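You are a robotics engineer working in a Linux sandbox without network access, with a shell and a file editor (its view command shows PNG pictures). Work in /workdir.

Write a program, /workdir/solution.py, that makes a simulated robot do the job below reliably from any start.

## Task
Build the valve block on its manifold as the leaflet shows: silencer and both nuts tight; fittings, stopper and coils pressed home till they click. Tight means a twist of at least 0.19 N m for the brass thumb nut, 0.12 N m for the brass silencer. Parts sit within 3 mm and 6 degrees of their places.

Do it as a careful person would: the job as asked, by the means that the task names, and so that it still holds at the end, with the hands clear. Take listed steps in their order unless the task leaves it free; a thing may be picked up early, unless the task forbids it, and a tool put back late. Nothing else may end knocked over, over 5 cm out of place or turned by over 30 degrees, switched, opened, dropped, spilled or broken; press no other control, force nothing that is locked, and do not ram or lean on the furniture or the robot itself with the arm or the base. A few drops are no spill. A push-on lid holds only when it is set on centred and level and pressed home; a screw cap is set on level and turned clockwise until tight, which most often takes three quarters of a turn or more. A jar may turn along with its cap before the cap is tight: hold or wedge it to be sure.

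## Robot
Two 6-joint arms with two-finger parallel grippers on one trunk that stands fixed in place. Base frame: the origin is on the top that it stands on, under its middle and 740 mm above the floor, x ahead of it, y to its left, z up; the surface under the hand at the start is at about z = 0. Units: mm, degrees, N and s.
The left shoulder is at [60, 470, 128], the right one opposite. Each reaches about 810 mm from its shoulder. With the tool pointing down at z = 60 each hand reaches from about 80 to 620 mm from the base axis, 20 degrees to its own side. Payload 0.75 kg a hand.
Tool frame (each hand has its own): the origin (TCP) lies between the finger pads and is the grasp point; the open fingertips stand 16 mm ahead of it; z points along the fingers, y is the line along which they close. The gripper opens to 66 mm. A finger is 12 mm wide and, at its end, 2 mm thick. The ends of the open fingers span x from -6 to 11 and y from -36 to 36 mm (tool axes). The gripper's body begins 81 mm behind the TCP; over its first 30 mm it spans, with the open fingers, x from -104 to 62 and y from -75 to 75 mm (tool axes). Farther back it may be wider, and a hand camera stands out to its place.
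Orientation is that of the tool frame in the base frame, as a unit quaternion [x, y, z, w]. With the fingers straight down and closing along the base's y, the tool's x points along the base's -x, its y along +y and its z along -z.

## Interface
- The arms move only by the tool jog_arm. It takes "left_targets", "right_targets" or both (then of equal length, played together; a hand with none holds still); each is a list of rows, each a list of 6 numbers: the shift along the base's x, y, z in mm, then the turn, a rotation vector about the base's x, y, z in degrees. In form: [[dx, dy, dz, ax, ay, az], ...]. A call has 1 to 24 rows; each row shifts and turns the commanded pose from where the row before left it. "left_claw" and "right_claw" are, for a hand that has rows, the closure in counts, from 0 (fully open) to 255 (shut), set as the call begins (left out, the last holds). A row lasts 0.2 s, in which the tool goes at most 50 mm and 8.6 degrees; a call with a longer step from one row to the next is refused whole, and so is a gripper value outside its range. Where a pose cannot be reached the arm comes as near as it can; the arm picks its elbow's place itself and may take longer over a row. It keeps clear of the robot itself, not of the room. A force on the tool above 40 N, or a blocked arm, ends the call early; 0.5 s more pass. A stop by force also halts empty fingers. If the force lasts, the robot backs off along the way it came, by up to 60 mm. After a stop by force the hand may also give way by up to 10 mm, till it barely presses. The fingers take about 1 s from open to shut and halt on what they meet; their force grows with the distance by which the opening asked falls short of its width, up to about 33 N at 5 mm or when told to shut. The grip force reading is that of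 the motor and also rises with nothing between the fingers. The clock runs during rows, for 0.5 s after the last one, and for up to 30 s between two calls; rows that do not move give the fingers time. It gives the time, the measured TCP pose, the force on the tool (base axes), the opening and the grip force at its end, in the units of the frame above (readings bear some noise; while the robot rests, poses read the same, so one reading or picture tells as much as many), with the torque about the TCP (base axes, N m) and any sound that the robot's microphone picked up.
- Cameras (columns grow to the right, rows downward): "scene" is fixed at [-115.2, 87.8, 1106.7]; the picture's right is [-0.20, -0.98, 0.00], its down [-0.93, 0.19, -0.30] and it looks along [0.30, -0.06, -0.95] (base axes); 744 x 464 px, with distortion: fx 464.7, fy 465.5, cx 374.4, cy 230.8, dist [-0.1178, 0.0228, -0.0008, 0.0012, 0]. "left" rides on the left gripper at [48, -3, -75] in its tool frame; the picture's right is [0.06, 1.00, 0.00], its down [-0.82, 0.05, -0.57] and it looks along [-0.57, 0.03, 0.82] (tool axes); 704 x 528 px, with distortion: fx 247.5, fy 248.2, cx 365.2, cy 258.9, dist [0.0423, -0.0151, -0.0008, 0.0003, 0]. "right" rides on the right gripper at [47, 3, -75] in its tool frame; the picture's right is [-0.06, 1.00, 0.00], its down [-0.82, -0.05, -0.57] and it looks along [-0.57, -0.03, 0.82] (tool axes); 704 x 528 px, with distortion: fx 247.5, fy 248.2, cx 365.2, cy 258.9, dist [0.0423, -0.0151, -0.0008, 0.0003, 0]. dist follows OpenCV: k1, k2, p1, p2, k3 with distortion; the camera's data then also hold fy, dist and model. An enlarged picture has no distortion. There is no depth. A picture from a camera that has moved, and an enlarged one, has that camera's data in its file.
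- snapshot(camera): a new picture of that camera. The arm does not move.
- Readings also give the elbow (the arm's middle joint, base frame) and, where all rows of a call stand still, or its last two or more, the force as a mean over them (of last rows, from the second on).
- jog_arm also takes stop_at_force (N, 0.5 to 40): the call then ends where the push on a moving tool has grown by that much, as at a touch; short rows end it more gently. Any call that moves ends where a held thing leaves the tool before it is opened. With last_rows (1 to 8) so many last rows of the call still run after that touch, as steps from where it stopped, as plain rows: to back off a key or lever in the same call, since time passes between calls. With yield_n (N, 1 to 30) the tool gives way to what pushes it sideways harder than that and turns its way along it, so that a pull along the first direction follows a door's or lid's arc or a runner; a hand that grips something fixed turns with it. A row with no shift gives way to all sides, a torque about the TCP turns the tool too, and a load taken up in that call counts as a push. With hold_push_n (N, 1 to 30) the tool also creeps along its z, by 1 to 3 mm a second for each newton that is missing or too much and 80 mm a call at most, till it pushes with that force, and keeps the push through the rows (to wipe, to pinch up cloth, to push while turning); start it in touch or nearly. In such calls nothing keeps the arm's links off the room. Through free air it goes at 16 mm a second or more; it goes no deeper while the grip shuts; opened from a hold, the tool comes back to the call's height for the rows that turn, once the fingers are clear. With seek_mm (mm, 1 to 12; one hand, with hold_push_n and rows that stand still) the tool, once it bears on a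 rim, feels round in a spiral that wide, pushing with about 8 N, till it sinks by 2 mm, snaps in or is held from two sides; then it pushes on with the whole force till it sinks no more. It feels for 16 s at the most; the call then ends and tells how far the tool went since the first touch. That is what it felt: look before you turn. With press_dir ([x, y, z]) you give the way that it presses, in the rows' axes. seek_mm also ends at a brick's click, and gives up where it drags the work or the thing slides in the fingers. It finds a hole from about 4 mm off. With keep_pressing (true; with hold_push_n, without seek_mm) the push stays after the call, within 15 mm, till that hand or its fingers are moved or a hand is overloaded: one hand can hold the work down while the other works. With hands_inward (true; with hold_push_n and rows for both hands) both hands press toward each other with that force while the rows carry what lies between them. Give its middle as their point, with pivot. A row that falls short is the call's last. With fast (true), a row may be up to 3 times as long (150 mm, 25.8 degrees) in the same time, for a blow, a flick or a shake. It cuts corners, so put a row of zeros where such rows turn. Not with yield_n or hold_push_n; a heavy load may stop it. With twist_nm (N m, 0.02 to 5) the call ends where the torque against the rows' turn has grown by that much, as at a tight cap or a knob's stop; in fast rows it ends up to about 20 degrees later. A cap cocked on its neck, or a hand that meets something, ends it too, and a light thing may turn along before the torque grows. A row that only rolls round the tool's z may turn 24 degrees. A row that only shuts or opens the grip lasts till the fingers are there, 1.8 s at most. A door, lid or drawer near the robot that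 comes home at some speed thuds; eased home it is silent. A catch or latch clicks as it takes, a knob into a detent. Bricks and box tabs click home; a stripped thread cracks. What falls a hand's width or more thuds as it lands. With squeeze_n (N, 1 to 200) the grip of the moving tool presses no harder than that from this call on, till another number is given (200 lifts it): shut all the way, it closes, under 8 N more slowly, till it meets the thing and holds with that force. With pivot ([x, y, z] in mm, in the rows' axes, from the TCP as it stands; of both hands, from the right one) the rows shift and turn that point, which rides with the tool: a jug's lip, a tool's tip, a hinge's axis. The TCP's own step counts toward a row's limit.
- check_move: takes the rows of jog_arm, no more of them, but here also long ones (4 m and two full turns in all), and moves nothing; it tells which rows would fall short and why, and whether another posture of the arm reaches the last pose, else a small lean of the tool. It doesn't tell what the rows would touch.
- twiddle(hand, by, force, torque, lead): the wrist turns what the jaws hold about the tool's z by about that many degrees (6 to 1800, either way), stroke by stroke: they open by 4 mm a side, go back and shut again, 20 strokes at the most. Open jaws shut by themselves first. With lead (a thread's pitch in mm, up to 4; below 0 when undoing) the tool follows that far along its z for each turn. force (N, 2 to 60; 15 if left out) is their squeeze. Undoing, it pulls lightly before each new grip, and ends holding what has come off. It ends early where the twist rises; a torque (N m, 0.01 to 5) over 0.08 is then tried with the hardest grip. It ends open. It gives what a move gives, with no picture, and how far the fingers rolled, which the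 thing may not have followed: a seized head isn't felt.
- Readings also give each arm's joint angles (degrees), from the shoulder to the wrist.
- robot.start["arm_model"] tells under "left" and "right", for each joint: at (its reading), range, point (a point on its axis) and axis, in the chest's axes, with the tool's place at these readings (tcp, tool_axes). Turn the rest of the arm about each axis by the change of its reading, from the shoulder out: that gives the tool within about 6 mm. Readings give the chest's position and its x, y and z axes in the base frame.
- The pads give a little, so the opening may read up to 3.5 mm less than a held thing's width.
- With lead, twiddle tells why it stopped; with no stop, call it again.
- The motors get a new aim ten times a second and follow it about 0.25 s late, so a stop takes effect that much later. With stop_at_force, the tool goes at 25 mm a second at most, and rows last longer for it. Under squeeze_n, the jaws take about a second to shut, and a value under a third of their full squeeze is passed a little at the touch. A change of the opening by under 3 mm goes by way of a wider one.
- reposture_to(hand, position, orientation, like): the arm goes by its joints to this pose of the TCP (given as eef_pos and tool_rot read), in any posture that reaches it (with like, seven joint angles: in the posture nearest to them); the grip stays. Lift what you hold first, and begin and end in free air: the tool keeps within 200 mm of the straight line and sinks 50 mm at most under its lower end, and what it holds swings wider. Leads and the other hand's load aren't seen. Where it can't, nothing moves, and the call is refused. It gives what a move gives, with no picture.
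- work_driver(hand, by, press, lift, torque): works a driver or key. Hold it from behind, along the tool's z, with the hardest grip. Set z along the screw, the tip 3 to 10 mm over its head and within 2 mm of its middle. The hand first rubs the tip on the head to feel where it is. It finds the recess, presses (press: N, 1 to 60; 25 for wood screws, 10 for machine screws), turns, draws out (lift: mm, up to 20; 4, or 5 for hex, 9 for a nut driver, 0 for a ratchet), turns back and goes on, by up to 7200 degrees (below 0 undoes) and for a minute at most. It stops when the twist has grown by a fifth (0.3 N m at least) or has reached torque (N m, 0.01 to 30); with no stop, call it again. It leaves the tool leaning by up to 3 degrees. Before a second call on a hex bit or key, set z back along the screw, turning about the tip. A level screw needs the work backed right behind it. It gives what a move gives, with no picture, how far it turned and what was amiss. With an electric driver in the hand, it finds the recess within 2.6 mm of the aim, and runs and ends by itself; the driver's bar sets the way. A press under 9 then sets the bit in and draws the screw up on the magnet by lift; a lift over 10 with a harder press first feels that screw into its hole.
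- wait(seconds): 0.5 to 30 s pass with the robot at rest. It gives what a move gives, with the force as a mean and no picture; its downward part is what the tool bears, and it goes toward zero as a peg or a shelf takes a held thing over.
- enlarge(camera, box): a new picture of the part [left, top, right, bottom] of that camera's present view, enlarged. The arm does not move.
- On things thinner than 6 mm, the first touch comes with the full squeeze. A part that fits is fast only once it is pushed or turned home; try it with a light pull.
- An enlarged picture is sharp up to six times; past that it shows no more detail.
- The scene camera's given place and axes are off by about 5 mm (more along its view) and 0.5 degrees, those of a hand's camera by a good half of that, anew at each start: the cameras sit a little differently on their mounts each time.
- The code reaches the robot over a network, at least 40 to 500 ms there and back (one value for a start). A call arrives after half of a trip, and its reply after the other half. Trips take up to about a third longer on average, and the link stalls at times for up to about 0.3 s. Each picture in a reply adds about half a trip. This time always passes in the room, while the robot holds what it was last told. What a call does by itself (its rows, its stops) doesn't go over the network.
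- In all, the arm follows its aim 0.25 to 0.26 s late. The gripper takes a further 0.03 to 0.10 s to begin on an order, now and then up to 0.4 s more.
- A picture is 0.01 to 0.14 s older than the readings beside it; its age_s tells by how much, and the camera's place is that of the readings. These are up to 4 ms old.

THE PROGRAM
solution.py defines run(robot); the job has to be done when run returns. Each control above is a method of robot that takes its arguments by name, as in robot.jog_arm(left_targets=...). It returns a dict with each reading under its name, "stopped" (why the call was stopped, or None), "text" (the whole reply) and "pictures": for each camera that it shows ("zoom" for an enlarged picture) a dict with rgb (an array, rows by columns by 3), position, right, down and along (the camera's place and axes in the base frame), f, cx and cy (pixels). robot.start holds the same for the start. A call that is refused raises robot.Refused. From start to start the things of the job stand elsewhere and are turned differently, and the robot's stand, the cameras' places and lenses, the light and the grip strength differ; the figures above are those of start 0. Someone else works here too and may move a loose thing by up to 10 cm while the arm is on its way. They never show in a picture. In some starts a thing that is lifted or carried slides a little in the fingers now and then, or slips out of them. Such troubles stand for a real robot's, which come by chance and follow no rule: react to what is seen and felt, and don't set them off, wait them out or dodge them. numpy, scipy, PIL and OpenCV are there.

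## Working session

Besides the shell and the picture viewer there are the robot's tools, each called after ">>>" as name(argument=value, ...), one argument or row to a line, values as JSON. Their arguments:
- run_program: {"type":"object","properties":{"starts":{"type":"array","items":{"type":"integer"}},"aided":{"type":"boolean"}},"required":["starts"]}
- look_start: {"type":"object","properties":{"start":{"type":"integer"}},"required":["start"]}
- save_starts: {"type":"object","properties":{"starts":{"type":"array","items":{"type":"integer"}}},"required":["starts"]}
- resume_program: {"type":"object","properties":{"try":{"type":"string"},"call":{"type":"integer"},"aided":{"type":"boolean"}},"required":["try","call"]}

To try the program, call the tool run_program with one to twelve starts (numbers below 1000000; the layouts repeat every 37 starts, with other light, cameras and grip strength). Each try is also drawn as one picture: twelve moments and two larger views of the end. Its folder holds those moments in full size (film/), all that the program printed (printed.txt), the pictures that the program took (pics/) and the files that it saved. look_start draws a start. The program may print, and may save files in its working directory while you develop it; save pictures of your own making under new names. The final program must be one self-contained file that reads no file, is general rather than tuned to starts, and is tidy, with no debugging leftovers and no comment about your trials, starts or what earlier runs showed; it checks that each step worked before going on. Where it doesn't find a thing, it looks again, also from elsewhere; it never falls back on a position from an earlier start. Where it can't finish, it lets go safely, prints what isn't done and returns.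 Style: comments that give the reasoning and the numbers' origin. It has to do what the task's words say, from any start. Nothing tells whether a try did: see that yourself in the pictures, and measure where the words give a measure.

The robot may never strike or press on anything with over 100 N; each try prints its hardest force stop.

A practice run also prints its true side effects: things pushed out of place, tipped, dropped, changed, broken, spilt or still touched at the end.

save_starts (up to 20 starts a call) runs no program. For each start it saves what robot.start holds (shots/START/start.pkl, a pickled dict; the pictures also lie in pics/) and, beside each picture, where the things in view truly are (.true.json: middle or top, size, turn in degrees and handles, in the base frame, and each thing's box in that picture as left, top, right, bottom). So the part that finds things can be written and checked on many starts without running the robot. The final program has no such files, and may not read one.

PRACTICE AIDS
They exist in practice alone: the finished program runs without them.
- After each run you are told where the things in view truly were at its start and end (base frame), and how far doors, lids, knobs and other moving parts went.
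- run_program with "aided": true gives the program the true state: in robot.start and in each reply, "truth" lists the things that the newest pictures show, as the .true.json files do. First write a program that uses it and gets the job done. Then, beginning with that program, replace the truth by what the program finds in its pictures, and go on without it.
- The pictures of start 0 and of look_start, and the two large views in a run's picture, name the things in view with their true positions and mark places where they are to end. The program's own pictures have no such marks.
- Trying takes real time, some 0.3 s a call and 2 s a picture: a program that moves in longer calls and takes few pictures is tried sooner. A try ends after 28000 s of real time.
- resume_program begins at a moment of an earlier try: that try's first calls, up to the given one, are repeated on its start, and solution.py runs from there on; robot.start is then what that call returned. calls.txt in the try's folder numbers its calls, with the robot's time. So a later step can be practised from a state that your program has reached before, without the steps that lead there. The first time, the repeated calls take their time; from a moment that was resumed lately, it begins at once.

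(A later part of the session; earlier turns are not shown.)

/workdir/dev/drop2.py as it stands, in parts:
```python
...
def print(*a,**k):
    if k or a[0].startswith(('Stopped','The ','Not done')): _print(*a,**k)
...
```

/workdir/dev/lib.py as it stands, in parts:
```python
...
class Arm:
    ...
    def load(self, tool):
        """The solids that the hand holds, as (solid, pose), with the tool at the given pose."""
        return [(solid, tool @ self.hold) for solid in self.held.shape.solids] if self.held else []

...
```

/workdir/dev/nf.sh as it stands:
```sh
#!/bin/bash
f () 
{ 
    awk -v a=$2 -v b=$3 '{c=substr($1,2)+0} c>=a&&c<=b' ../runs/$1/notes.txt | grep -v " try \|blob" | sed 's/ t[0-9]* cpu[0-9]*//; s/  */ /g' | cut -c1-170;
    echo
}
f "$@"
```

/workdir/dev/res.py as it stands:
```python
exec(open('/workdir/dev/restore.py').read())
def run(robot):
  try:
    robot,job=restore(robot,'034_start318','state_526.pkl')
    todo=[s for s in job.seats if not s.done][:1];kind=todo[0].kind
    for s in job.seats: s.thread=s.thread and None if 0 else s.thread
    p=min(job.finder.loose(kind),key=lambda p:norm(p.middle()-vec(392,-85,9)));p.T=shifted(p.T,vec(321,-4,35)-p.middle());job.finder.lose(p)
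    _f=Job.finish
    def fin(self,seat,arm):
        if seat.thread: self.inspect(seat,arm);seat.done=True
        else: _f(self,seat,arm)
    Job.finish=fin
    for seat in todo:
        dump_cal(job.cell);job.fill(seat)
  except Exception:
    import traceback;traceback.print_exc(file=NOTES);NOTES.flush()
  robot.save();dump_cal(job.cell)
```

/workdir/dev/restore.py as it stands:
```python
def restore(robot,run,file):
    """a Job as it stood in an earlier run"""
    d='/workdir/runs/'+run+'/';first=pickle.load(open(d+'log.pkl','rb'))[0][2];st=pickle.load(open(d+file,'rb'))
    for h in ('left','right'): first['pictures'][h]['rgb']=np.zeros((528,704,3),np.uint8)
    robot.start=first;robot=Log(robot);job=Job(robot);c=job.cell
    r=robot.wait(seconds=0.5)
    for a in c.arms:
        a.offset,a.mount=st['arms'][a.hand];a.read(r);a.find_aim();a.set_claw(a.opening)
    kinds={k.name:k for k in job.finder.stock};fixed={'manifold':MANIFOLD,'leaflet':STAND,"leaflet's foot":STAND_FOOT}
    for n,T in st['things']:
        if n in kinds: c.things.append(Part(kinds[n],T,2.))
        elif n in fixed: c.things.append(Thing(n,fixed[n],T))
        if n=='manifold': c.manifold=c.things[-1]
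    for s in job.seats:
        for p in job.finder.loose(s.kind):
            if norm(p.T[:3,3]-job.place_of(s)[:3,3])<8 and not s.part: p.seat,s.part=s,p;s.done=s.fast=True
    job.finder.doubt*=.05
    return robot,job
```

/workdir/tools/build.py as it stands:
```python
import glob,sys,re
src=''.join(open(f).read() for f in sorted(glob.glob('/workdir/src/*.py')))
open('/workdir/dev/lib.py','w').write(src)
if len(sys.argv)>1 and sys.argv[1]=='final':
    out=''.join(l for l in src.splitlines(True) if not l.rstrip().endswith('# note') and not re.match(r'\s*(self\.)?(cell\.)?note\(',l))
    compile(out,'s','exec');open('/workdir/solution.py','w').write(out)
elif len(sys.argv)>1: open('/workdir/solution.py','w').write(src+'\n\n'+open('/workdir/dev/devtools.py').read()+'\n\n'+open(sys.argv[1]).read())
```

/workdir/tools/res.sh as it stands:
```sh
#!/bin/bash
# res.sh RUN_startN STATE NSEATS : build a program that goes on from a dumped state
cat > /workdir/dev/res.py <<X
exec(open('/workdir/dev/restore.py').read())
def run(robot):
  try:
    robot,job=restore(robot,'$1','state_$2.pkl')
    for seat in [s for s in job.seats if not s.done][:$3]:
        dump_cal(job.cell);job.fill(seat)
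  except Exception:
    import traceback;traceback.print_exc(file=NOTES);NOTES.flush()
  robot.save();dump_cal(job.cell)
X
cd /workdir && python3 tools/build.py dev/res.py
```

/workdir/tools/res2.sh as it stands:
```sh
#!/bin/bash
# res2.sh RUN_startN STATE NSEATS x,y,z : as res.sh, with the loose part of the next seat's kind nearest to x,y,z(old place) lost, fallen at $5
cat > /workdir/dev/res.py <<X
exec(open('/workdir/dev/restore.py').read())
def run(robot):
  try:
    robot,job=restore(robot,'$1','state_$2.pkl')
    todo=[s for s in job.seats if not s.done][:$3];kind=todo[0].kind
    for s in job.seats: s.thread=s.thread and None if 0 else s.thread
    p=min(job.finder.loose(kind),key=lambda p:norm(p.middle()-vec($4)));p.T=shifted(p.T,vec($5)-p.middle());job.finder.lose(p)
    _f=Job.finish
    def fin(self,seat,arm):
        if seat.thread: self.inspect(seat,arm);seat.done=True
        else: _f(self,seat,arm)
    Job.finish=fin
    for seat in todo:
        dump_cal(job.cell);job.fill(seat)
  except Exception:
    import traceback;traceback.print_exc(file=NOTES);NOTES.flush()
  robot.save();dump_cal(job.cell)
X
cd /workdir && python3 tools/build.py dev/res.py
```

```bash
cd /workdir; cat src/i_job.py
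```

```text
# ----------------------------------------------------------------------------------------------
# The job
# ----------------------------------------------------------------------------------------------

class Seat:
    """A part's place on the manifold.

    The part meets its hole or its pins entry mm over that place, and is surely in once it is lower
    than caught. There it either slides home, or clicks, or is screwed. base is the seat under it,
    where the part goes on to another part and not on to the manifold.
    """

    def __init__(self, name, kind, at, entry, caught=None, clicks=False, thread=None, base=None):
        self.name, self.kind, self.T, self.entry, self.caught = name, kind, pose(at), entry, caught or entry - 4.5
        self.clicks, self.thread, self.base = clicks, thread, base
        self.part, self.fast, self.done, self.doubt = None, not (clicks or thread), False, None

    def height(self):
        """How far over its place the part was last seen."""
        return self.part.T[2, 3] - DECK - self.T[2, 3]

    def holds(self, miss, slack):
        """Whether a part that is seen so far from its place (shift and turn) is in its hole or on its pins."""
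        yaw = 180 if self.kind.round else 1.0 if self.kind is STRAP else 3.5
        return (-4 - slack < miss[2] < self.caught + 1 and norm(miss[:2]) < 2.5 + slack
                and norm(miss[3:5]) < (2.5 if self.kind is STRAP else 4.5) + slack and abs(miss[5]) < yaw + slack / 4)


class Thread:
    """pitch in mm, the twist that counts as tight in N m, and the height for the fingertips over the seat."""

    def __init__(self, pitch, twist, tips):
        self.pitch, self.twist, self.tips = pitch, twist, tips


def leaflet_steps():
    """The seats in the leaflet's order; stations are counted from the left.

    The silencer's thread begins 4 mm down its hole. The strap's middle sinks half way if only one end is on its stud.
    """
    stations = list(enumerate(STATIONS, 1))
    valves = [Seat(kind.name, kind, (0, y, 8), 8) for kind, y in zip(VALVES, STATIONS)]
    return [Seat("silencer", SILENCER, (FRONT, EXHAUST, -8), 8, 5.7, thread=Thread(1.25, 0.12, 13.0)),
            *[Seat("fitting %d" % k, FITTING, (FRONT, y, -10), 10, clicks=True) for k, y in stations[:3]],
            Seat("stopper", STOPPER, (FRONT, STATIONS[3], -10), 10, clicks=True),
            *[Seat("seal %d" % k, SEAL, (0, y, 0), 16) for k, y in stations],
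            *valves,
            Seat("strap", STRAP, (POSTS[0][0], 0, 36), 24, 9),
            *[Seat(side + " nut", NUT, (x, y, 46), 14, thread=Thread(1.0, 0.19, 8.5)) for side, (x, y) in zip(("left", "right"), POSTS)],
            *[Seat("coil %d" % k, COIL, (STEM, y, 36), 18, clicks=True, base=valves[k - 1]) for k, y in stations[:3]]]


def drawn_back(tool):
    """The tool's pose just clear of a grasp. Pads that stand aslant come and go along their own plane."""
    slant = tool[2, 1]
    return shifted(tool, unit(EZ - slant * tool[:3, 1]) * (10 + 40 * abs(slant)))


def clicked(arm):
    """Whether the last thing heard was a snap; a part that comes out again pops."""
    return arm.sounds.rfind("snap") > arm.sounds.rfind("pop")


class Job:
    def __init__(self, robot):
        self.seats = leaflet_steps()
        stock = collections.Counter([RACK] + [seat.kind for seat in self.seats])
        self.cell = Cell(robot)
        self.finder, self.planner = Finder(self.cell, stock), Planner(self.cell)
        self.busy = None  # the hold that is being tried

    def place_of(self, seat):
        return self.cell.manifold.T @ seat.T

    def bodies_near(self, point, but):
        return bodies_of([thing for thing in self.finder.standing() if thing not in but and norm(thing.middle() - point) < 200])

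    def over(self, arm, tool, height):
        self.cell.travel(arm, arm.joints_for(shifted(tool, EZ * height)))

    # Taking and leaving

    def pick(self, part, hold):
        arm, cell, self.busy = hold.arm, self.cell, hold
        arm.set_claw(OPEN)
        self.over(arm, hold.tool, HOVER)
        self.finder.pinpoint(arm, part)
        T = min(stances(part.kind, part.T), key=lambda stance: norm(change_between(hold.T, stance)[3:]))
        tool, change = T @ hold.grasp.G, change_between(hold.T, T)
        if (norm(change[:3]) > 10 or norm(change[3:]) > 12 or arm.margin(arm.joints_for(tool)) < 0
                or cell.room(part, T).clearance(tool, hold.opening, cap=2.0, floor=-20.0) < min(0.5, hold.gap - 1)):
            raise Changed("the %s does not lie as it seemed to" % part.name)
        tool = shifted(tool, EZ * max(0, 0.5 + part.shape.bottom(T) - lowest_of(fingers_at(tool, hold.opening))))
        arm.set_claw(hold.opening)
        arm.line(drawn_back(tool), 14)
        arm.line(tool, 4)
        short = (tool - arm.true_pose())[:3, 3]
        if norm(short) > 3:  # a stretched arm's friction can hold it back by as much
            arm.line(shifted(tool, 0.6 * short), 4)
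        miss = change_between(tool, arm.true_pose())
        if norm(miss[:3]) > 5:
            self.finder.lose(part)
            raise Trouble("the fingers stopped %.0f mm from their place at the %s" % (norm(miss[:3]), part.name))
        arm.grip(0)
        cell.note("gripped", part.name, miss[:3], arm.opening, arm.reply[arm.hand + "_grip_force"])
        if not -4.5 < arm.opening - hold.grasp.width < 2.5:  # the pads give by up to 3.5 mm
            self.finder.lose(part)
            raise Trouble("the fingers shut to %.0f mm on the %s" % (arm.opening, part.name))
        place = inv(arm.true_pose()) @ T
        arm.held, arm.width = part, hold.grasp.width
        arm.hold = shifted(place, -EY * (place @ hold.grasp.G)[1, 3])  # shutting fingers centre it
        arm.rise(HOVER)

    def look_in_hand(self, arm, beside=()):
        """Measure how the part sits in the fingers. Gives the view, and whether it sits as was thought."""
        part = arm.held
        view = self.cell.look(arm, np.vstack([*beside, around(carry(arm.true_pose() @ arm.hold, part.shape.middle), part.shape.radius + 8)]))
        tool, pads = arm.true_pose(), inv(arm.hold) @ pose((0, 0, 10))
        # Between flat pads a part can slide along them and swivel about the closing axis, and little else.
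        fit = fit_near_or_far(view, part.shape, [tool @ arm.hold], (1.2, 1, 1.2, 1, 3, 1.5), (4, 1, 4, 1.5, 10, 2),
                              blockers=self.bodies_near(tool[:3, 3], [part]), pivot=pads)
        self.cell.note("in hand", part.name, fit.support, fit.count, change_between(tool @ arm.hold @ pads, fit.T @ pads), arm.opening)
        if fit.support < 0.35:
            return view, False
        if part.kind is STRAP:  # one end shows, aslant: only its width in an enlarged picture tells how far off it is
            end = carry(fit.T, EZ * 10 - EY * 103 * np.sign(arm.hold[0, 1]))
            closer = Fit(self.cell.look(arm, around(end, 13)), part.shape, fit.T, (1.5, 0.3, 0.4, 0.2, 0.5, 0.3), pivot=pads)
            self.cell.note("far end", closer.support, closer.count, change_between(fit.T @ pads, closer.T @ pads))
            fit = closer if closer.support > 0.7 else fit
        change = change_between(arm.hold, inv(tool) @ fit.T)
        arm.hold = inv(tool) @ fit.T
        return view, norm(change[:3]) < 4 and norm(change[3:]) < 5

    def release(self, probe, opening):
        arm = probe.arm
        probe.relax()
        arm.held.T, arm.held = probe.pose(), None
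        arm.grip(opening)
        if abs(arm.true_pose()[2, 1]) > 0.3:  # rising, the lower finger would flip the part
            arm.line(drawn_back(arm.true_pose()), 6)
        arm.rise(HOVER)
        arm.grip(OPEN)

    def drag(self, part, hold, way):
        """Press on a part with the shut fingers and draw it along: the pads cling better than what it lies on."""
        arm, middle, self.busy = hold.arm, part.middle(), hold
        arm.set_claw(OPEN)
        self.over(arm, hold.tool, HOVER)
        self.finder.pinpoint(arm, part)
        if norm(part.middle() - middle) > 8:
            raise Changed("the %s does not lie as it seemed to" % part.name)
        probe = Probe(arm, inv(hold.grasp.G), shifted(hold.T, part.middle() - middle))
        self.finder.lose(part)
        arm.grip(0)
        probe.go_over(4, 8)
        probe.centre(0, 1.0, 180)
        probe.land(0)
        probe.drag(way[:2])
        self.cell.note("dragged", way, probe.miss())
        probe.relax()
        arm.rise(HOVER)
        arm.grip(OPEN)

    def set_down(self, hold):
        """Stand the held part on the table, at a spot that both looks and feels bare."""
        arm, part, self.busy = hold.arm, hold.arm.held, hold
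        for left in range(4)[::-1]:
            self.over(arm, hold.T @ inv(arm.hold), HOVER)
            self.look_in_hand(arm)
            self.finder.observe(arm)
            landing = self.planner.landing(hold)
            if landing is not None:
                probe = Probe(arm, arm.hold, landing)
                probe.go_over(10, 14)
                probe.go_over(3, 4)
                probe.land(0)
                probe.push(6)
                self.cell.note("set down", part.name, probe.miss())
                if probe.miss()[2] < 4 or not left:  # the table's height is known to 3 mm
                    break
                self.planner.taken.append(carry(hold.T, part.shape.skin))
                probe.relax()
                arm.rise(HOVER)
            hold = self.planner.spot_for(arm, hold.T[:3, 3])
        else:
            raise Trouble("no bare spot was found for the %s" % part.name)
        self.release(probe, hold.opening)
        part.T = shifted(hold.T, (part.T - hold.T)[:3, 3] * (1, 1, 0))
        if part.askew():  # it was let go tipped, and has fallen flat
            self.finder.lose(part)
        elif tilt_of(part.T) > 30:  # it may roll or topple
            self.finder.fallen[part.kind] = part.middle()

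    # Seating

    def sight(self, view, seat, beside):
        """The seat's pose as this view shows it, so that the arm's own errors cancel."""
        S = seen = self.place_of(seat)
        steps = [(self.cell.manifold, MANIFOLD_MARKS, (1.5, 1.5, 1.5, 0.3, 0.3, 0.3))]
        if seat.base:  # a valve has a little play on its pins, but is too small to tell its own distance
            steps.append((seat.base.part, seat.base.kind.shape, (1, 1, 0.1, 0.1, 0.1, 0.3)))
        for base, shape, spread in steps:
            place = inv(base.T) @ S
            fit = Fit(view, shape, seen @ inv(place), spread, self.bodies_near(S[:3, 3], [base, seat.part]) + beside, place)
            self.cell.note("sight", fit.support, fit.count, change_between(S, fit.T @ place))
            seen = fit.T @ place if fit.support > 0.4 else seen
        return seen

    def insert(self, hold, seat):
        """Feel the held part into its seat, take it as far down as it goes, and let go of it."""
        arm, part, S, self.busy = hold.arm, hold.arm.held, self.place_of(seat), hold
        for _ in range(5):
            self.over(arm, hold.T @ inv(arm.hold), seat.entry + 25)
            view, steady = self.look_in_hand(arm, [around(S[:3, 3] + EZ * seat.entry, 40)])
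            if not steady:
                hold = self.planner.at_seat(seat, part, **self.planner.as_held(arm)).best(0)
                if not hold:
                    raise Changed("the %s has slid too far in the fingers" % part.name)
                continue
            probe = Probe(arm, arm.hold, self.sight(view, seat, arm.load(arm.true_pose())) @ inv(S) @ hold.T)
            arm.sounds = ""
            if self.enter(probe, seat):
                break
            probe.relax()
            arm.rise(seat.entry + 25 - probe.miss()[2])
        else:
            raise Trouble("the %s did not go in" % part.name)
        part.seat, seat.part = seat, part
        self.release(probe, hold.opening)
        seat.fast = clicked(arm) if seat.clicks else not seat.thread

    def enter(self, probe, seat):
        """One attempt at finding the seat; tells whether the part is in."""
        # Holes 40 mm apart allow over a degree of yaw; those of the strap, 200 mm apart, a quarter of one.
        within = (0.4, 0.15) if seat.kind is STRAP else (0.6, 180 if seat.kind.round else 0.5)
        probe.go_over(seat.entry + 4, 8)
        probe.centre(seat.entry, *within)
        self.cell.note("centred", probe.miss())
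        probe.land(seat.entry)
        probe.arm.trace = [probe.miss()[:3]]  # note
        found = probe.feel(seat.caught, 0 if seat.kind.round else 2)
        self.cell.note("felt", found, probe.miss(), "tool", probe.arm.true_pose()[:3, :3].T @ (probe.miss()[:3] * (1, 1, 0)), len(probe.arm.trace) - 1, *[vec(*t).round(1) for t in probe.arm.trace])
        if found and not seat.thread:
            probe.sink(3.0 if seat.clicks else 1.5)
            self.cell.note("sunk", probe.miss())
        if found and not clicked(probe.arm):  # the hand also sinks where the part only swivels in the fingers
            self.look_in_hand(probe.arm)
            probe.hold = probe.arm.hold
            self.cell.note("before release", probe.miss())
            found = seat.holds(probe.miss(), 1.0)
        if found and seat.clicks:  # one that stays high and silent stands on a rim, and would fall if let go
            probe.press((8, 8, 11, 14, 18), lambda: clicked(probe.arm))
            found = clicked(probe.arm) or probe.miss()[2] < seat.entry / 2 - 1
        elif found and seat.thread:
            probe.push(PUSH)
        self.cell.note("pressed", found, probe.miss(), probe.arm.sounds)
        return found

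    def height_in(self, arm, seat):
        """How far over its seat a part is seen from where the hand is; None if it is not seen to be in."""
        part, S = seat.part, self.place_of(seat)
        view = self.cell.look(arm, around(S[:3, 3] + EZ * seat.entry / 2, max(45, part.shape.radius + 10)))
        seen = self.sight(view, seat, [(solid, shifted(S, EZ * height)) for solid in part.shape.solids for height in (0, seat.entry)])
        others, yaw = self.bodies_near(S[:3, 3], [part]), 0.01 if part.kind.round else 1.0
        fit = fit_near_or_far(view, part.shape, [shifted(seen, EZ * height) for height in np.arange(0, seat.entry + 1, 4)],
                              (0.8, 0.8, 2, 1.5, 1.5, yaw), (4, 4, 6, 7, 7, 5 * yaw), blockers=others, pivot=np.eye(4), grow=-0.5)
        miss, foreign = change_between(seen, fit.T), self.finder.tints(arm, view).foreign(part.shape, fit.T, others)
        self.cell.note("height", seat.name, fit.support, fit.count, foreign, miss)
        plain = fit.support > 0.55 and foreign < 0.25
        part.fitted = S @ inv(seen) @ fit.T if plain else None
        if plain and seat.holds(miss, 0.0):
            part.T, part.error = shifted(S, EZ * max(miss[2], 0)), fit.T[:3, 3] - S[:3, 3] - EZ * max(miss[2], 0)
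            return miss[2]
        part.error = seen[:3, 3] - S[:3, 3]
        return None

    def inspect(self, seat, arm):
        """How far over its seat a part is, looking from elsewhere if need be. One that is not in counts as loose again."""
        part, target, fitted = seat.part, self.place_of(seat)[:3, 3] + EZ * seat.entry, None
        arm = arm or min(self.cell.arms, key=lambda arm: norm(arm.true_pose()[:3, 3] - target))
        for attitude in (None, (0, 10), (60, 0), (-60, 0), (0, 35)):
            if attitude or norm(arm.true_pose()[:3, 3] - target) > 130:
                goal = self.cell.viewpoint(arm, target, 110 + part.shape.radius, *(attitude or (0, 0)))
                if goal is None:
                    continue
                self.cell.travel(arm, goal)
            height = self.height_in(arm, seat)
            if height is not None:
                return height
            if fitted is not None and part.fitted is not None and norm(change_between(fitted, part.fitted)[:3]) < 3:
                break  # two views agree that it is askew
            fitted = fitted if part.fitted is None else part.fitted
        part.seat = seat.part = None
        if fitted is None:
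            self.finder.lose(part)
        else:
            part.T, self.finder.fallen[part.kind] = fitted, target
        raise Trouble("the %s is not in its seat" % part.name)

    def press_home(self, seat):
        """Push on a part's top with the tips of the shut fingers."""
        hold = self.busy = self.planner.at_seat(seat, seat.part, grasps=pokes(seat.kind.shape.top())).cheapest()
        if not hold:
            raise Trouble("no hand can press on the %s" % seat.name)
        arm = hold.arm
        self.over(arm, hold.tool, seat.entry + 25)
        self.height_in(arm, seat)
        height = seat.height()
        probe = Probe(arm, inv(hold.grasp.G), shifted(hold.T, seat.part.error))
        arm.grip(0)
        arm.sounds = ""
        probe.go_over(height + 3, 8)
        probe.centre(height, 1.0, 180)
        probe.land(height)
        probe.press((8, 11, 14, 18, 23, 28) if seat.clicks else (8, 8, 11, 11), lambda: clicked(arm))
        self.cell.note("poked", probe.miss(), arm.sounds)
        # A part that takes 28 N at its full depth had clicked before, though it was not heard.
        seat.fast = seat.fast or clicked(arm) or height < 0.8
        probe.relax()
        arm.rise(HOVER)
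        arm.grip(OPEN)
        return arm

    def longest_stroke(self, seat, opening):
        """The upright hold from which a hand can roll farthest round a part, and how far that is."""
        room, rolls, best = self.cell.room(seat.part), np.arange(-164, 165, 4), (0, 0, None)
        grasp, S = Grasp(pose(EZ * (seat.thread.tips + TIP), DOWN), opening), self.place_of(seat)
        for arm in self.cell.arms:
            low, high = (arm.joints_for(shifted(S @ grasp.G, EZ * rise)) * vec(1, 1, 1, 1, 1, 0) for rise in (0, seat.kind.shape.height))
            margin = min(arm.margin(low), arm.margin(high), 20)
            if margin > -0.99:
                tools = [arm.true_pose(low + vec(0, 0, 0, 0, 0, roll)) for roll in rolls]
                for free, run in itertools.groupby(tools, lambda tool: room.clearance(tool, opening, cap=3.0) > 2.5):
                    run = list(run)
                    stroke = 4 * (len(run) - 2)  # the first step is kept for the wrist's run-up
                    if free and stroke > 0 and stroke + margin > best[0]:
                        best = (stroke + margin, stroke, Hold(arm, grasp, run[1] @ inv(grasp.G), opening))
        if best[1] < 20:
            raise Trouble("no hand has room to turn the %s" % seat.name)
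        return best[2], best[1]

    def tighten(self, seat):
        width = seat.kind.grips[0][1]
        hold, stroke = self.longest_stroke(seat, width + 8)
        arm, self.busy = hold.arm, hold
        arm.set_claw(OPEN)
        self.over(arm, hold.tool, seat.kind.shape.height)
        self.height_in(arm, seat)
        wrench = Wrench(arm, shifted(hold.tool, seat.part.error), stroke, width, hold.opening)
        arm.set_claw(hold.opening)
        arm.line(shifted(wrench.home, EZ * 10), 10)
        arm.line(wrench.home, 4)
        arm.trace = []  # note
        twist = wrench.screw(seat.height(), seat.thread)
        self.cell.note("twists", arm.hand, stroke, np.round(wrench.idle, 2), vec(wrench.walked()), *arm.trace)
        seat.fast = twist is not None
        seat.doubt = "the fingers slipped at %.2f N m" % twist if seat.fast and twist < seat.thread.twist else None
        wrench.let_go()
        arm.rise(HOVER)
        arm.grip(OPEN)
        return arm

    def finish(self, seat, arm):
        """See that a part in its seat is right down and fast, and work at it until it is.

        Its height is seen to about 1 mm, so the task's 3 mm are not used up before pressing has been tried.
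        """
        for allowed in (1.8, 2.2, 2.6, 2.6):
            if self.inspect(seat, arm) < allowed and seat.fast:
                seat.part.T, seat.done = self.place_of(seat), True
                return
            arm = self.tighten(seat) if seat.thread else self.press_home(seat)
        raise Trouble("the %s does not go home" % seat.name)

    # The whole

    def fetch(self, seat):
        """Bring a part one move nearer to this seat. Gives the arm that did."""
        parts = self.finder.find(seat.kind)
        on_top = [part for part in parts if part.middle()[2] > DECK + 3 and norm(part.middle() - self.cell.manifold.middle()) < 140]
        try:
            move = self.planner.plan(on_top or parts, seat)
        except Trouble:  # they may lie otherwise than was thought
            for part in on_top or parts:
                self.finder.lose(part)
            raise
        self.cell.note("==", seat.name, move.part.name, move.part.T, move.take.arm.hand, "lean", move.take.grasp.lean, "w", move.take.grasp.width, "cost", move.cost, "home" if move.home else move.leave.T if move.leave else move.drag)
        if move.drag is not None:
            self.drag(move.part, move.take, move.drag)
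        elif move.home:
            self.pick(move.part, move.take)
            self.insert(move.leave, seat)
        else:
            self.pick(move.part, move.take)
            self.set_down(move.leave)
        return move.take.arm

    def recover(self, trouble):
        """After trouble, leave the hands empty, open and clear of the work."""
        hold, self.busy = self.busy, None
        if not hold:
            return
        arm = hold.arm
        if not isinstance(trouble, (Changed, Dropped)):
            self.planner.failed[arm].append(hold.tool)
        for _ in range(3):
            try:
                if arm.held and arm.opening < 4:
                    part, arm.held = arm.held, None
                    part.T = arm.true_pose() @ arm.hold
                    self.finder.lose(part)
                if arm.held:
                    arm.rise(30)
                    self.set_down(self.planner.spot_for(arm, arm.true_pose()[:3, 3]))
                else:
                    arm.grip(max(arm.opening, min(hold.opening, arm.opening + 8)))
                    arm.rise(HOVER)
                    arm.grip(OPEN)
                return
            except Trouble as further:
                trouble = further
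                self.cell.note("TROUBLE again", trouble)
        raise trouble

    def fill(self, seat):
        searches = 0
        for _ in range(24):
            try:
                arm = None if seat.part else self.fetch(seat)
                if seat.part:
                    self.finish(seat, arm)
                self.busy = None
                if seat.done:
                    return
            except Trouble as trouble:
                print("%s: %s" % (seat.name, trouble))
                self.cell.note("TROUBLE", trouble)
                self.recover(trouble)
                searches += isinstance(trouble, Missing)
                if searches == 3:
                    break
        raise Trouble("the %s could not be fitted" % seat.name)

    def work(self):
        self.cell.calibrate()
        self.finder.search(list(self.finder.stock), 14)
        for seat in self.seats:
            self.fill(seat)

    def stand_back(self):
        for arm in self.cell.arms:
            self.cell.park(arm)


def run(robot):
    job = Job(robot)
    for step in (job.work, job.stand_back):
        try:
            step()
        except (Trouble, robot.Refused) as trouble:
            print("Stopped: %s." % trouble)
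    for seat in job.seats:
        if seat.doubt:
            print("The %s may not be tight: %s." % (seat.name, seat.doubt))
    left = [seat.name for seat in job.seats if not seat.done]
    print("Not done: %s." % ", ".join(left) if left else "The valve block is built.")
```

```bash
cd /workdir; cp -r src bak/src_035; cd dev; ./nf.sh 034_start314 585 605 | cut -c1-180; cd ..; python3 - <<'E'
import pickle
for r,s in (('034_start314',597),('034_start302',612),('034_start303',560)):
    c=pickle.load(open('/workdir/runs/%s/state_%d.pkl'%(r,s),'rb'))
    print(r,[ (n,T[:3,3].round().tolist()) for n,T in c['things'] if n in('thumb nut','strap','white block') or 'strap' in n or 'block' in n])
E
```

```text
c585 in hand thumb nut 0.87 142 [-1.16 1.02 0.21 0.21 0.21 -0.01] 24.60
c585 sight 0.70 132 [-0.09 0.15 0.34 -0.09 -0.16 0.07]
c587 centred [ 0.26 -0.39 17.08 -0.07 -0.11 0.02]
c590 felt True [ 0.36 -0.05 6.95 0.6 0.3 -0.05] tool [-0.22 0.28 0. ] 1 [ 0.3 0.1 12. ] [ 0.4 -0.1 6.9]
c591 in hand thumb nut 0.89 214 [-0.72 0.01 0.31 0.07 -0.46 0.02] 24.60
c591 before release [ 0.27 -0.05 6.54 0.21 0.15 -0.06]
c592 pressed True [ 0.77 -0.76 6.55 0.18 0.13 -0.07] 
c597 sight 0.79 130 [ 0.28 0.23 0.45 -0.34 0.01 0.06]
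c597 height left nut 0.80 137 0.00 [-0.27 -0.11 7.08 0.54 -0.21 0. ]
c597 TROUBLE no hand can get at the thumb nut

034_start314 [('blanking block', [314.0, -32.0, 34.0]), ('strap', [302.0, 31.0, 62.0]), ('thumb nut', [367.0, 123.0, 6.0]), ('thumb nut', [302.0, 131.0, 79.0])]
034_start302 [('thumb nut', [447.0, 52.0, -0.0]), ('strap', [386.0, 377.0, -0.0]), ('thumb nut', [483.0, -376.0, 0.0]), ('blanking block', [314.0, -83.0, 34.0])]
034_start303 [('strap', [404.0, 70.0, -0.0]), ('thumb nut', [187.0, -3.0, -0.0]), ('blanking block', [272.0, 163.0, -1.0]), ('thumb nut', [544.0, -238.0, 1.0])]
```

```bash
cd /workdir; tools/res2.sh 034_start314 597 1 367,123,9 363,116,11
```

```text
(no output)
```

>>> resume_program(
  try="034_start314",
  call=597,
)

```text
start 314: the program ran to its end; ended at 968 s after 83 calls; force stops 0; side effects: none; picture: runs/036_start314/film.png
truly, at the start (base frame, mm): orange seal plate middle [155.0, -43.0, 4.0], turned 179.0 degrees; orange seal plate middle [177.0, 375.0, 4.0], turned -40.0 degrees; orange seal plate middle [363.0, 205.0, 4.0], turned -60.0 degrees; orange seal plate middle [291.0, 422.0, 4.0], turned -5.0 degrees; blue valve middle [453.0, 269.0, 23.0], turned -64.0 degrees; green valve middle [357.0, 518.0, 23.0], turned 9.0 degrees; yellow valve middle [281.0, 336.0, 23.0], turned 63.0 degrees; white blanking block middle [129.0, 138.0, 14.0], turned 41.0 degrees; clamping strap middle [416.0, -8.0, 5.0], turned -120.0 degrees; black coil middle [390.0, -202.0, 13.0], turned 9.0 degrees; black coil middle [347.0, -203.0, 13.0], turned 63.0 degrees; black coil middle [104.0, -132.0, 13.0], turned -114.0 degrees; brass thumb nut middle [379.0, 127.0, 9.0], turned 64.0 degrees; brass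 thumb nut middle [355.0, -352.0, 9.0], turned 27.0 degrees; blue air fitting middle [459.0, -239.0, 16.0], turned 158.0 degrees; blue air fitting middle [189.0, -111.0, 16.0], turned -46.0 degrees
truly, at the end (base frame, mm): orange seal plate middle [311.0, 51.0, 30.0], turned -90.0 degrees; orange seal plate middle [311.0, -33.0, 30.0], turned -90.0 degrees; orange seal plate middle [311.0, 93.0, 30.0], turned -90.0 degrees; orange seal plate middle [311.0, 9.0, 30.0], turned 90.0 degrees; blue valve middle [310.0, 93.0, 57.0], turned -89.0 degrees; green valve middle [311.0, 51.0, 57.0], turned -90.0 degrees; yellow valve middle [311.0, 9.0, 57.0], turned -90.0 degrees; white blanking block middle [311.0, -33.0, 48.0], turned 90.0 degrees; clamping strap middle [298.0, 29.0, 67.0], turned -90.0 degrees; black coil middle [390.0, -202.0, 13.0], turned 9.0 degrees; black coil middle [347.0, -203.0, 13.0], turned 63.0 degrees; black coil middle [104.0, -132.0, 13.0], turned -114.0 degrees; brass thumb nut middle [299.0, -70.0, 87.0], turned 21.0 degrees; brass thumb nut middle [299.0, 130.0, 87.0], turned 78.0 degrees; blue air fitting middle [263.0, 9.0, 32.0], turned 154.0 degrees; blue air fitting middle [263.0, 93.0, 32.0], turned -48.0 degrees
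```

```bash
cd /workdir; cat runs/036_start314/notes.txt | grep -v "  try\|blob" | cut -c1-200 | tail -40; cat runs/036_start314/printed.txt | tail
```

```text
c12 t839 cpu6 study thumb nut 4 1.79 1.86 0.89 235 @(366.2 123.5 5.1 h-95 t46)
c12 t839 cpu17 == right nut thumb nut @(366.2 123.2 5.5 h-95 t46) left lean 0.00 w 0.00 cost 200.00 [25.  0.  0.]
c15 t855 cpu17 pinpoint thumb nut 0.83 0.99 @(366.3 123.4 5.9 h-95 t46) [-0.24  0.14  0.34  0.    0.09 -0.05]
c20 t864 cpu17 dragged [25.  0.  0.] [25.89  0.6  -3.78  0.35 -6.55 -0.52]
c26 t873 cpu29 == right nut thumb nut @(368.8 123.8 4.8 h-69 t43) left lean 0.00 w 0.00 cost 200.00 [17.39 -4.66  0.  ]
c29 t886 cpu29 pinpoint thumb nut 0.82 0.99 @(368.8 123.8 5.1 h-69 t43) [ 0.06 -0.    0.27 -0.    0.05  0.02]
c35 t897 cpu29 dragged [17.39 -4.66  0.  ] [19.69 -3.3  -3.06 -0.21 -4.63  0.11]
c43 t905 cpu32 == right nut thumb nut @(372.0 115.8 13.2 h-49 t90) left lean 70.00 w 26 cost 51.51 @(175.4 -86.9 4.8 h-150 t44)
c46 t910 cpu33 pinpoint thumb nut 0.82 0.97 @(372.4 116.1 14.3 h-50 t88) [ 0.04  0.5   1.39  0.   -1.95 -0.34]
c49 t915 cpu33 gripped thumb nut [-0.71 -0.52  0.02] 24.90 23.40
c52 t922 cpu33 in hand thumb nut 0.78 305 [-0.59  1.    0.7  -0.06  2.01  0.11] 24.90
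c57 t928 cpu33 set down thumb nut [-0.65  2.98 -0.37  0.61 -0.07 -0.34]
c61 t933 cpu33 == right nut thumb nut @(174.7 -83.9 4.8 h-150 t44) right lean 0.00 w 26 cost 12.51 home
c66 t944 cpu33 pinpoint thumb nut 0.74 0.94 @(174.8 -78.9 5.3 h-147 t47) [-2.22 -4.01  0.15 -0.02  2.98  2.76]
c69 t949 cpu34 gripped thumb nut [ 0.89 -2.37  0.74] 24.90 22.90
c72 t956 cpu34 in hand thumb nut 0.92 148 [ 0.45 -1.02 -1.13 -0.83  3.05  0.01] 24.80
c72 t956 cpu34 sight 0.86 138 [-0.06  0.12  0.36  0.31 -0.08 -0.07]
c74 t960 cpu34 centred [ 0.23  0.01 17.65 -0.04  0.45  0.36]
c76 t962 cpu34 felt True [ 0.05  0.12  8.86 -0.78  1.05  0.31] tool [-0.13  0.02  0.  ] 0 [ 0.4  0.2 11.7]
c77 t962 cpu34 in hand thumb nut 0.91 221 [ 0.01  0.03 -0.1  -0.1  -0.24  0.01] 24.80
c77 t962 cpu34 before release [ 0.02 -0.6   8.86 -0.52  0.94  0.27]
c78 t963 cpu34 pressed True [-0.08  0.58  6.68 -0.46  0.98  0.32] 
c83 t968 cpu34 sight 0.88 139 [ 0.09  0.13  0.25  0.28  0.08 -0.07]
c83 t968 cpu35 height right nut 0.84 135 0.00 [-0.09 -0.02  6.64 -0.71 -0.03 -0.  ]
```

```bash
cd /workdir; cd dev; ./nf.sh 034_start302 600 680 | grep -v "try\|blob" | cut -c1-180; cd ..; tools/res2.sh 034_start302 612 1 386,377,5 383,376,8
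```

```text
c601 in hand blanking block 0.88 394 [ 1.11 -0.24 -0.35 -0.01 1.18 0.23] 55.20
c601 sight 0.81 90 [ 0.05 0.05 -0.25 0.01 0.01 0.01]
c603 centred [ 0.21 0.71 11.87 0.17 -0.13 0.1 ]
c605 felt True [ 0.26 -0.83 2.52 -0.67 0.38 -0.02] tool [ 0.83 -0.26 -0.01] 0 [ 0.5 -0.6 4.7]
c606 sunk [ 0.68 -0.68 -0.34 -0.11 0.02 -0.04]
c607 in hand blanking block 0.86 332 [-0.12 0.06 0.18 -0.21 -0.42 -0.15] 55.20
c607 before release [-0.43 0.46 -0.52 0.52 0.21 0.1 ]
c607 pressed True [-0.43 0.46 -0.52 0.52 0.21 0.1 ] 
c612 sight 0.80 104 [ 0.06 -0.03 -0.21 -0. 0.02 0.03]
c612 height blanking block 0.92 392 0.00 [-0.01 0.22 0.02 -0.05 0.06 -0.01]
c612 == strap strap @(385.5 377.1 -0.5 h93 t0) left lean 0.00 w 18 cost 4.13 home
c616 pinpoint strap 0.95 0.54 @(384.2 376.2 0.2 h93 t0) [-0.81 1.42 0.64 0.08 -0. -0.25]
c619 gripped strap [1.09 0.26 0.45] 17.80 23.80
c621 DROP strap @(64.6 398.2 14.6 h-87 t6)
c623 TROUBLE the strap slipped out of the fingers
c636 == strap strap @(381.0 370.5 8.6 h-86 t90) left lean 90.00 w 10.00 cost 312.62 @(196.2 90.0 6.9 h0 t50)
c640 pinpoint strap 0.85 0.52 @(384.3 370.4 10.3 h-86 t90) [ 0.31 3.31 1.69 -0.1 0.06 -0.19]
c643 gripped strap [-0.84 -0.17 0.32] 9.80 24.50
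c647 in hand strap 0.93 184 [-0.18 -0.55 0.1 -1.13 0.44 -0.05] 9.80
c648 far end 0.85 75 [ 0.14 0.4 0.51 -0.23 0.94 -0.08]
c653 set down strap [-1.4 2.27 1.19 0.36 0.22 0.22]
c674 == strap strap @(200.6 89.7 9.1 h-0 t90) left lean 90.00 w 10.00 cost 310.21 @(196.2 90.0 6.9 h0 t50)
c677 pinpoint strap 0.93 0.53 @(200.6 91.0 9.9 h-0 t90) [ 0.02 1.25 0.84 -0. -0.05 0.05]
c680 gripped strap [ 0.02 0.3 -0.17] 9.50 23.90
```

>>> resume_program(
  try="034_start302",
  call=623,
)

```text
start 302: the program ran to its end; ended at 1089 s after 62 calls; force stops 0; side effects: none; picture: runs/037_start302/film.png
truly, at the start (base frame, mm): orange seal plate middle [203.0, 65.0, 4.0], turned -38.0 degrees; orange seal plate middle [198.0, 279.0, 4.0], turned -158.0 degrees; orange seal plate middle [291.0, 301.0, 4.0], turned 9.0 degrees; orange seal plate middle [282.0, 181.0, 4.0], turned 24.0 degrees; blue valve middle [377.0, 140.0, 23.0], turned -131.0 degrees; green valve middle [170.0, -63.0, 23.0], turned -155.0 degrees; yellow valve middle [221.0, 401.0, 23.0], turned -29.0 degrees; white blanking block middle [382.0, -79.0, 14.0], turned 119.0 degrees; clamping strap middle [383.0, 376.0, 5.0], turned -176.0 degrees; black coil middle [370.0, -216.0, 13.0], turned -116.0 degrees; black coil middle [399.0, -145.0, 13.0], turned 148.0 degrees; brass thumb nut middle [444.0, 52.0, 9.0], turned 168.0 degrees; brass thumb nut middle [482.0, -376.0, 9.0], turned 66.0 degrees; blue air fitting middle [112.0, -21.0, 16.0], turned -14.0 degrees; blue air fitting middle [351.0, -256.0, 16.0], turned -109.0 degrees; blue air fitting middle [284.0, -303.0, 16.0], turned -163.0 degrees
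truly, at the end (base frame, mm): orange seal plate middle [311.0, -41.0, 30.0], turned -90.0 degrees; orange seal plate middle [311.0, 1.0, 30.0], turned -90.0 degrees; orange seal plate middle [311.0, -83.0, 30.0], turned -90.0 degrees; orange seal plate middle [311.0, 43.0, 30.0], turned 90.0 degrees; blue valve middle [311.0, 43.0, 57.0], turned -90.0 degrees; green valve middle [311.0, 1.0, 57.0], turned -90.0 degrees; yellow valve middle [311.0, -41.0, 57.0], turned -90.0 degrees; white blanking block middle [311.0, -83.0, 48.0], turned 90.0 degrees; clamping strap middle [298.0, -19.0, 67.0], turned 90.0 degrees; black coil middle [370.0, -216.0, 13.0], turned -116.0 degrees; black coil middle [399.0, -145.0, 13.0], turned 148.0 degrees; black coil middle [165.0, -310.0, 13.0], turned 86.0 degrees; brass thumb nut middle [444.0, 52.0, 9.0], turned 168.0 degrees; brass thumb nut middle [482.0, -376.0, 9.0], turned 66.0 degrees; blue air fitting middle [263.0, -41.0, 32.0], turned -76.0 degrees; blue air fitting middle [263.0, 43.0, 32.0], turned -65.0 degrees
```

```bash
cd /workdir; cat runs/037_start302/notes.txt | grep -v "  try\|blob" | cut -c1-200 | tail -40; cat runs/037_start302/printed.txt | tail; tools/res2.sh 034_start303 560 1 272,163,13 262,138,11
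```

```text
c12 t1002 cpu6 == strap strap @(381.9 360.4 8.6 h94 t90) left lean 90.00 w 10.00 cost 310.33 @(196.2 90.0 6.9 h0 t50)
c15 t1012 cpu6 pinpoint strap 0.91 0.55 @(383.1 360.2 7.1 h94 t90) [-0.22 -1.15 -1.5  -0.04 -0.27 -0.19]
c18 t1018 cpu7 gripped strap [ 1.32 -0.23  0.93] 9.40 24.20
c21 t1026 cpu7 in hand strap 0.98 186 [-0.05 -0.47 -2.66 -1.18  1.07 -0.2 ] 9.40
c22 t1026 cpu7 far end 0.87 79 [-1.59  0.36  0.28 -0.33  0.2  -0.09]
c27 t1034 cpu7 set down strap [-0.72  2.96  0.96  0.43  0.28  0.05]
c36 t1047 cpu9 == strap strap @(190.3 95.9 -0.4 h179 t0) left lean 0.00 w 18 cost 4.05 home
c40 t1052 cpu9 pinpoint strap 0.98 0.54 @(190.5 97.0 0.9 h179 t0) [-0.18 -1.03  1.32 -0.06  0.    0.03]
c43 t1058 cpu9 gripped strap [ 0.77  0.54 -0.53] 17.80 23.50
c46 t1064 cpu10 in hand strap 0.98 148 [-0.44 -0.43  0.39  0.1  -0.17  0.07] 17.80
c47 t1064 cpu10 far end 0.85 61 [-0.92  0.19  0.17 -0.01 -0.11 -0.07]
c47 t1064 cpu10 sight 1.00 54 [-0.15  0.18 -0.48  0.02  0.02  0.  ]
c51 t1073 cpu10 centred [-0.72 -0.03 21.54  0.33 -0.11 -0.04]
c54 t1079 cpu10 felt True [-1.11  0.33  8.07  1.26  0.17 -0.04] tool [ 0.33 -1.11  0.01] 1 [-0.8 -0.  21.4] [-1.1  0.3  8.1]
c55 t1081 cpu10 sunk [-1.05  0.17  0.85 -0.05 -0.04 -0.09]
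c56 t1081 cpu10 in hand strap 0.96 140 [-0.16 -0.18 -0.14 -0.02  0.32 -0.05] 17.80
c57 t1081 cpu10 far end 0.87 61 [-0.38  0.14  0.06 -0.01 -0.08 -0.06]
c57 t1081 cpu10 before release [-0.44 -0.34  0.79  0.23  0.07  0.03]
c57 t1081 cpu10 pressed True [-0.44 -0.34  0.79  0.23  0.07  0.03] 
c62 t1088 cpu10 sight 1.00 94 [ 0.04  0.1  -0.44  0.03  0.03 -0.02]
c62 t1088 cpu10 height strap 0.94 148 0.00 [-0.62  0.22  1.15  0.69 -0.27  0.04]
```

>>> resume_program(
  try="034_start303",
  call=571,
)

```text
start 303: the program ran to its end; ended at 993 s after 63 calls; force stops 0; side effects: none; picture: runs/038_start303/film.png
truly, at the start (base frame, mm): orange seal plate middle [127.0, 280.0, 4.0], turned -59.0 degrees; orange seal plate middle [228.0, 378.0, 4.0], turned -142.0 degrees; orange seal plate middle [328.0, 9.0, 4.0], turned -54.0 degrees; orange seal plate middle [49.0, 182.0, 4.0], turned 63.0 degrees; blue valve middle [284.0, 255.0, 23.0], turned -78.0 degrees; green valve middle [130.0, 78.0, 23.0], turned -110.0 degrees; yellow valve middle [274.0, 461.0, 23.0], turned 141.0 degrees; white blanking block middle [265.0, 171.0, 14.0], turned -100.0 degrees; clamping strap middle [394.0, 70.0, 5.0], turned -94.0 degrees; black coil middle [69.0, -61.0, 13.0], turned -45.0 degrees; black coil middle [66.0, -323.0, 13.0], turned -4.0 degrees; black coil middle [305.0, -361.0, 13.0], turned -143.0 degrees; brass thumb nut middle [175.0, -1.0, 9.0], turned 170.0 degrees; brass thumb nut middle [536.0, -235.0, 9.0], turned -88.0 degrees; blue air fitting middle [452.0, -202.0, 16.0], turned 58.0 degrees; blue air fitting middle [363.0, -195.0, 16.0], turned 63.0 degrees
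truly, at the end (base frame, mm): orange seal plate middle [261.0, -41.0, 30.0], turned 90.0 degrees; orange seal plate middle [261.0, -83.0, 30.0], turned -90.0 degrees; blue valve middle [261.0, 43.0, 57.0], turned -90.0 degrees; green valve middle [261.0, 1.0, 57.0], turned -90.0 degrees; yellow valve middle [261.0, -41.0, 57.0], turned -90.0 degrees; white blanking block middle [262.0, -83.0, 48.0], turned -90.0 degrees; clamping strap middle [394.0, 70.0, 5.0], turned -94.0 degrees; black coil middle [69.0, -61.0, 13.0], turned -45.0 degrees; black coil middle [66.0, -323.0, 13.0], turned -4.0 degrees; black coil middle [305.0, -361.0, 13.0], turned -143.0 degrees; brass thumb nut middle [175.0, -1.0, 9.0], turned 170.0 degrees; brass thumb nut middle [536.0, -235.0, 9.0], turned -88.0 degrees; blue air fitting middle [213.0, -41.0, 32.0], turned -126.0 degrees; blue air fitting middle [213.0, 43.0, 32.0], turned 97.0 degrees; blue air fitting middle [213.0, 1.0, 32.0], turned -152.0 degrees; red stopper middle [213.0, -83.0, 30.0], turned 129.0 degrees
```

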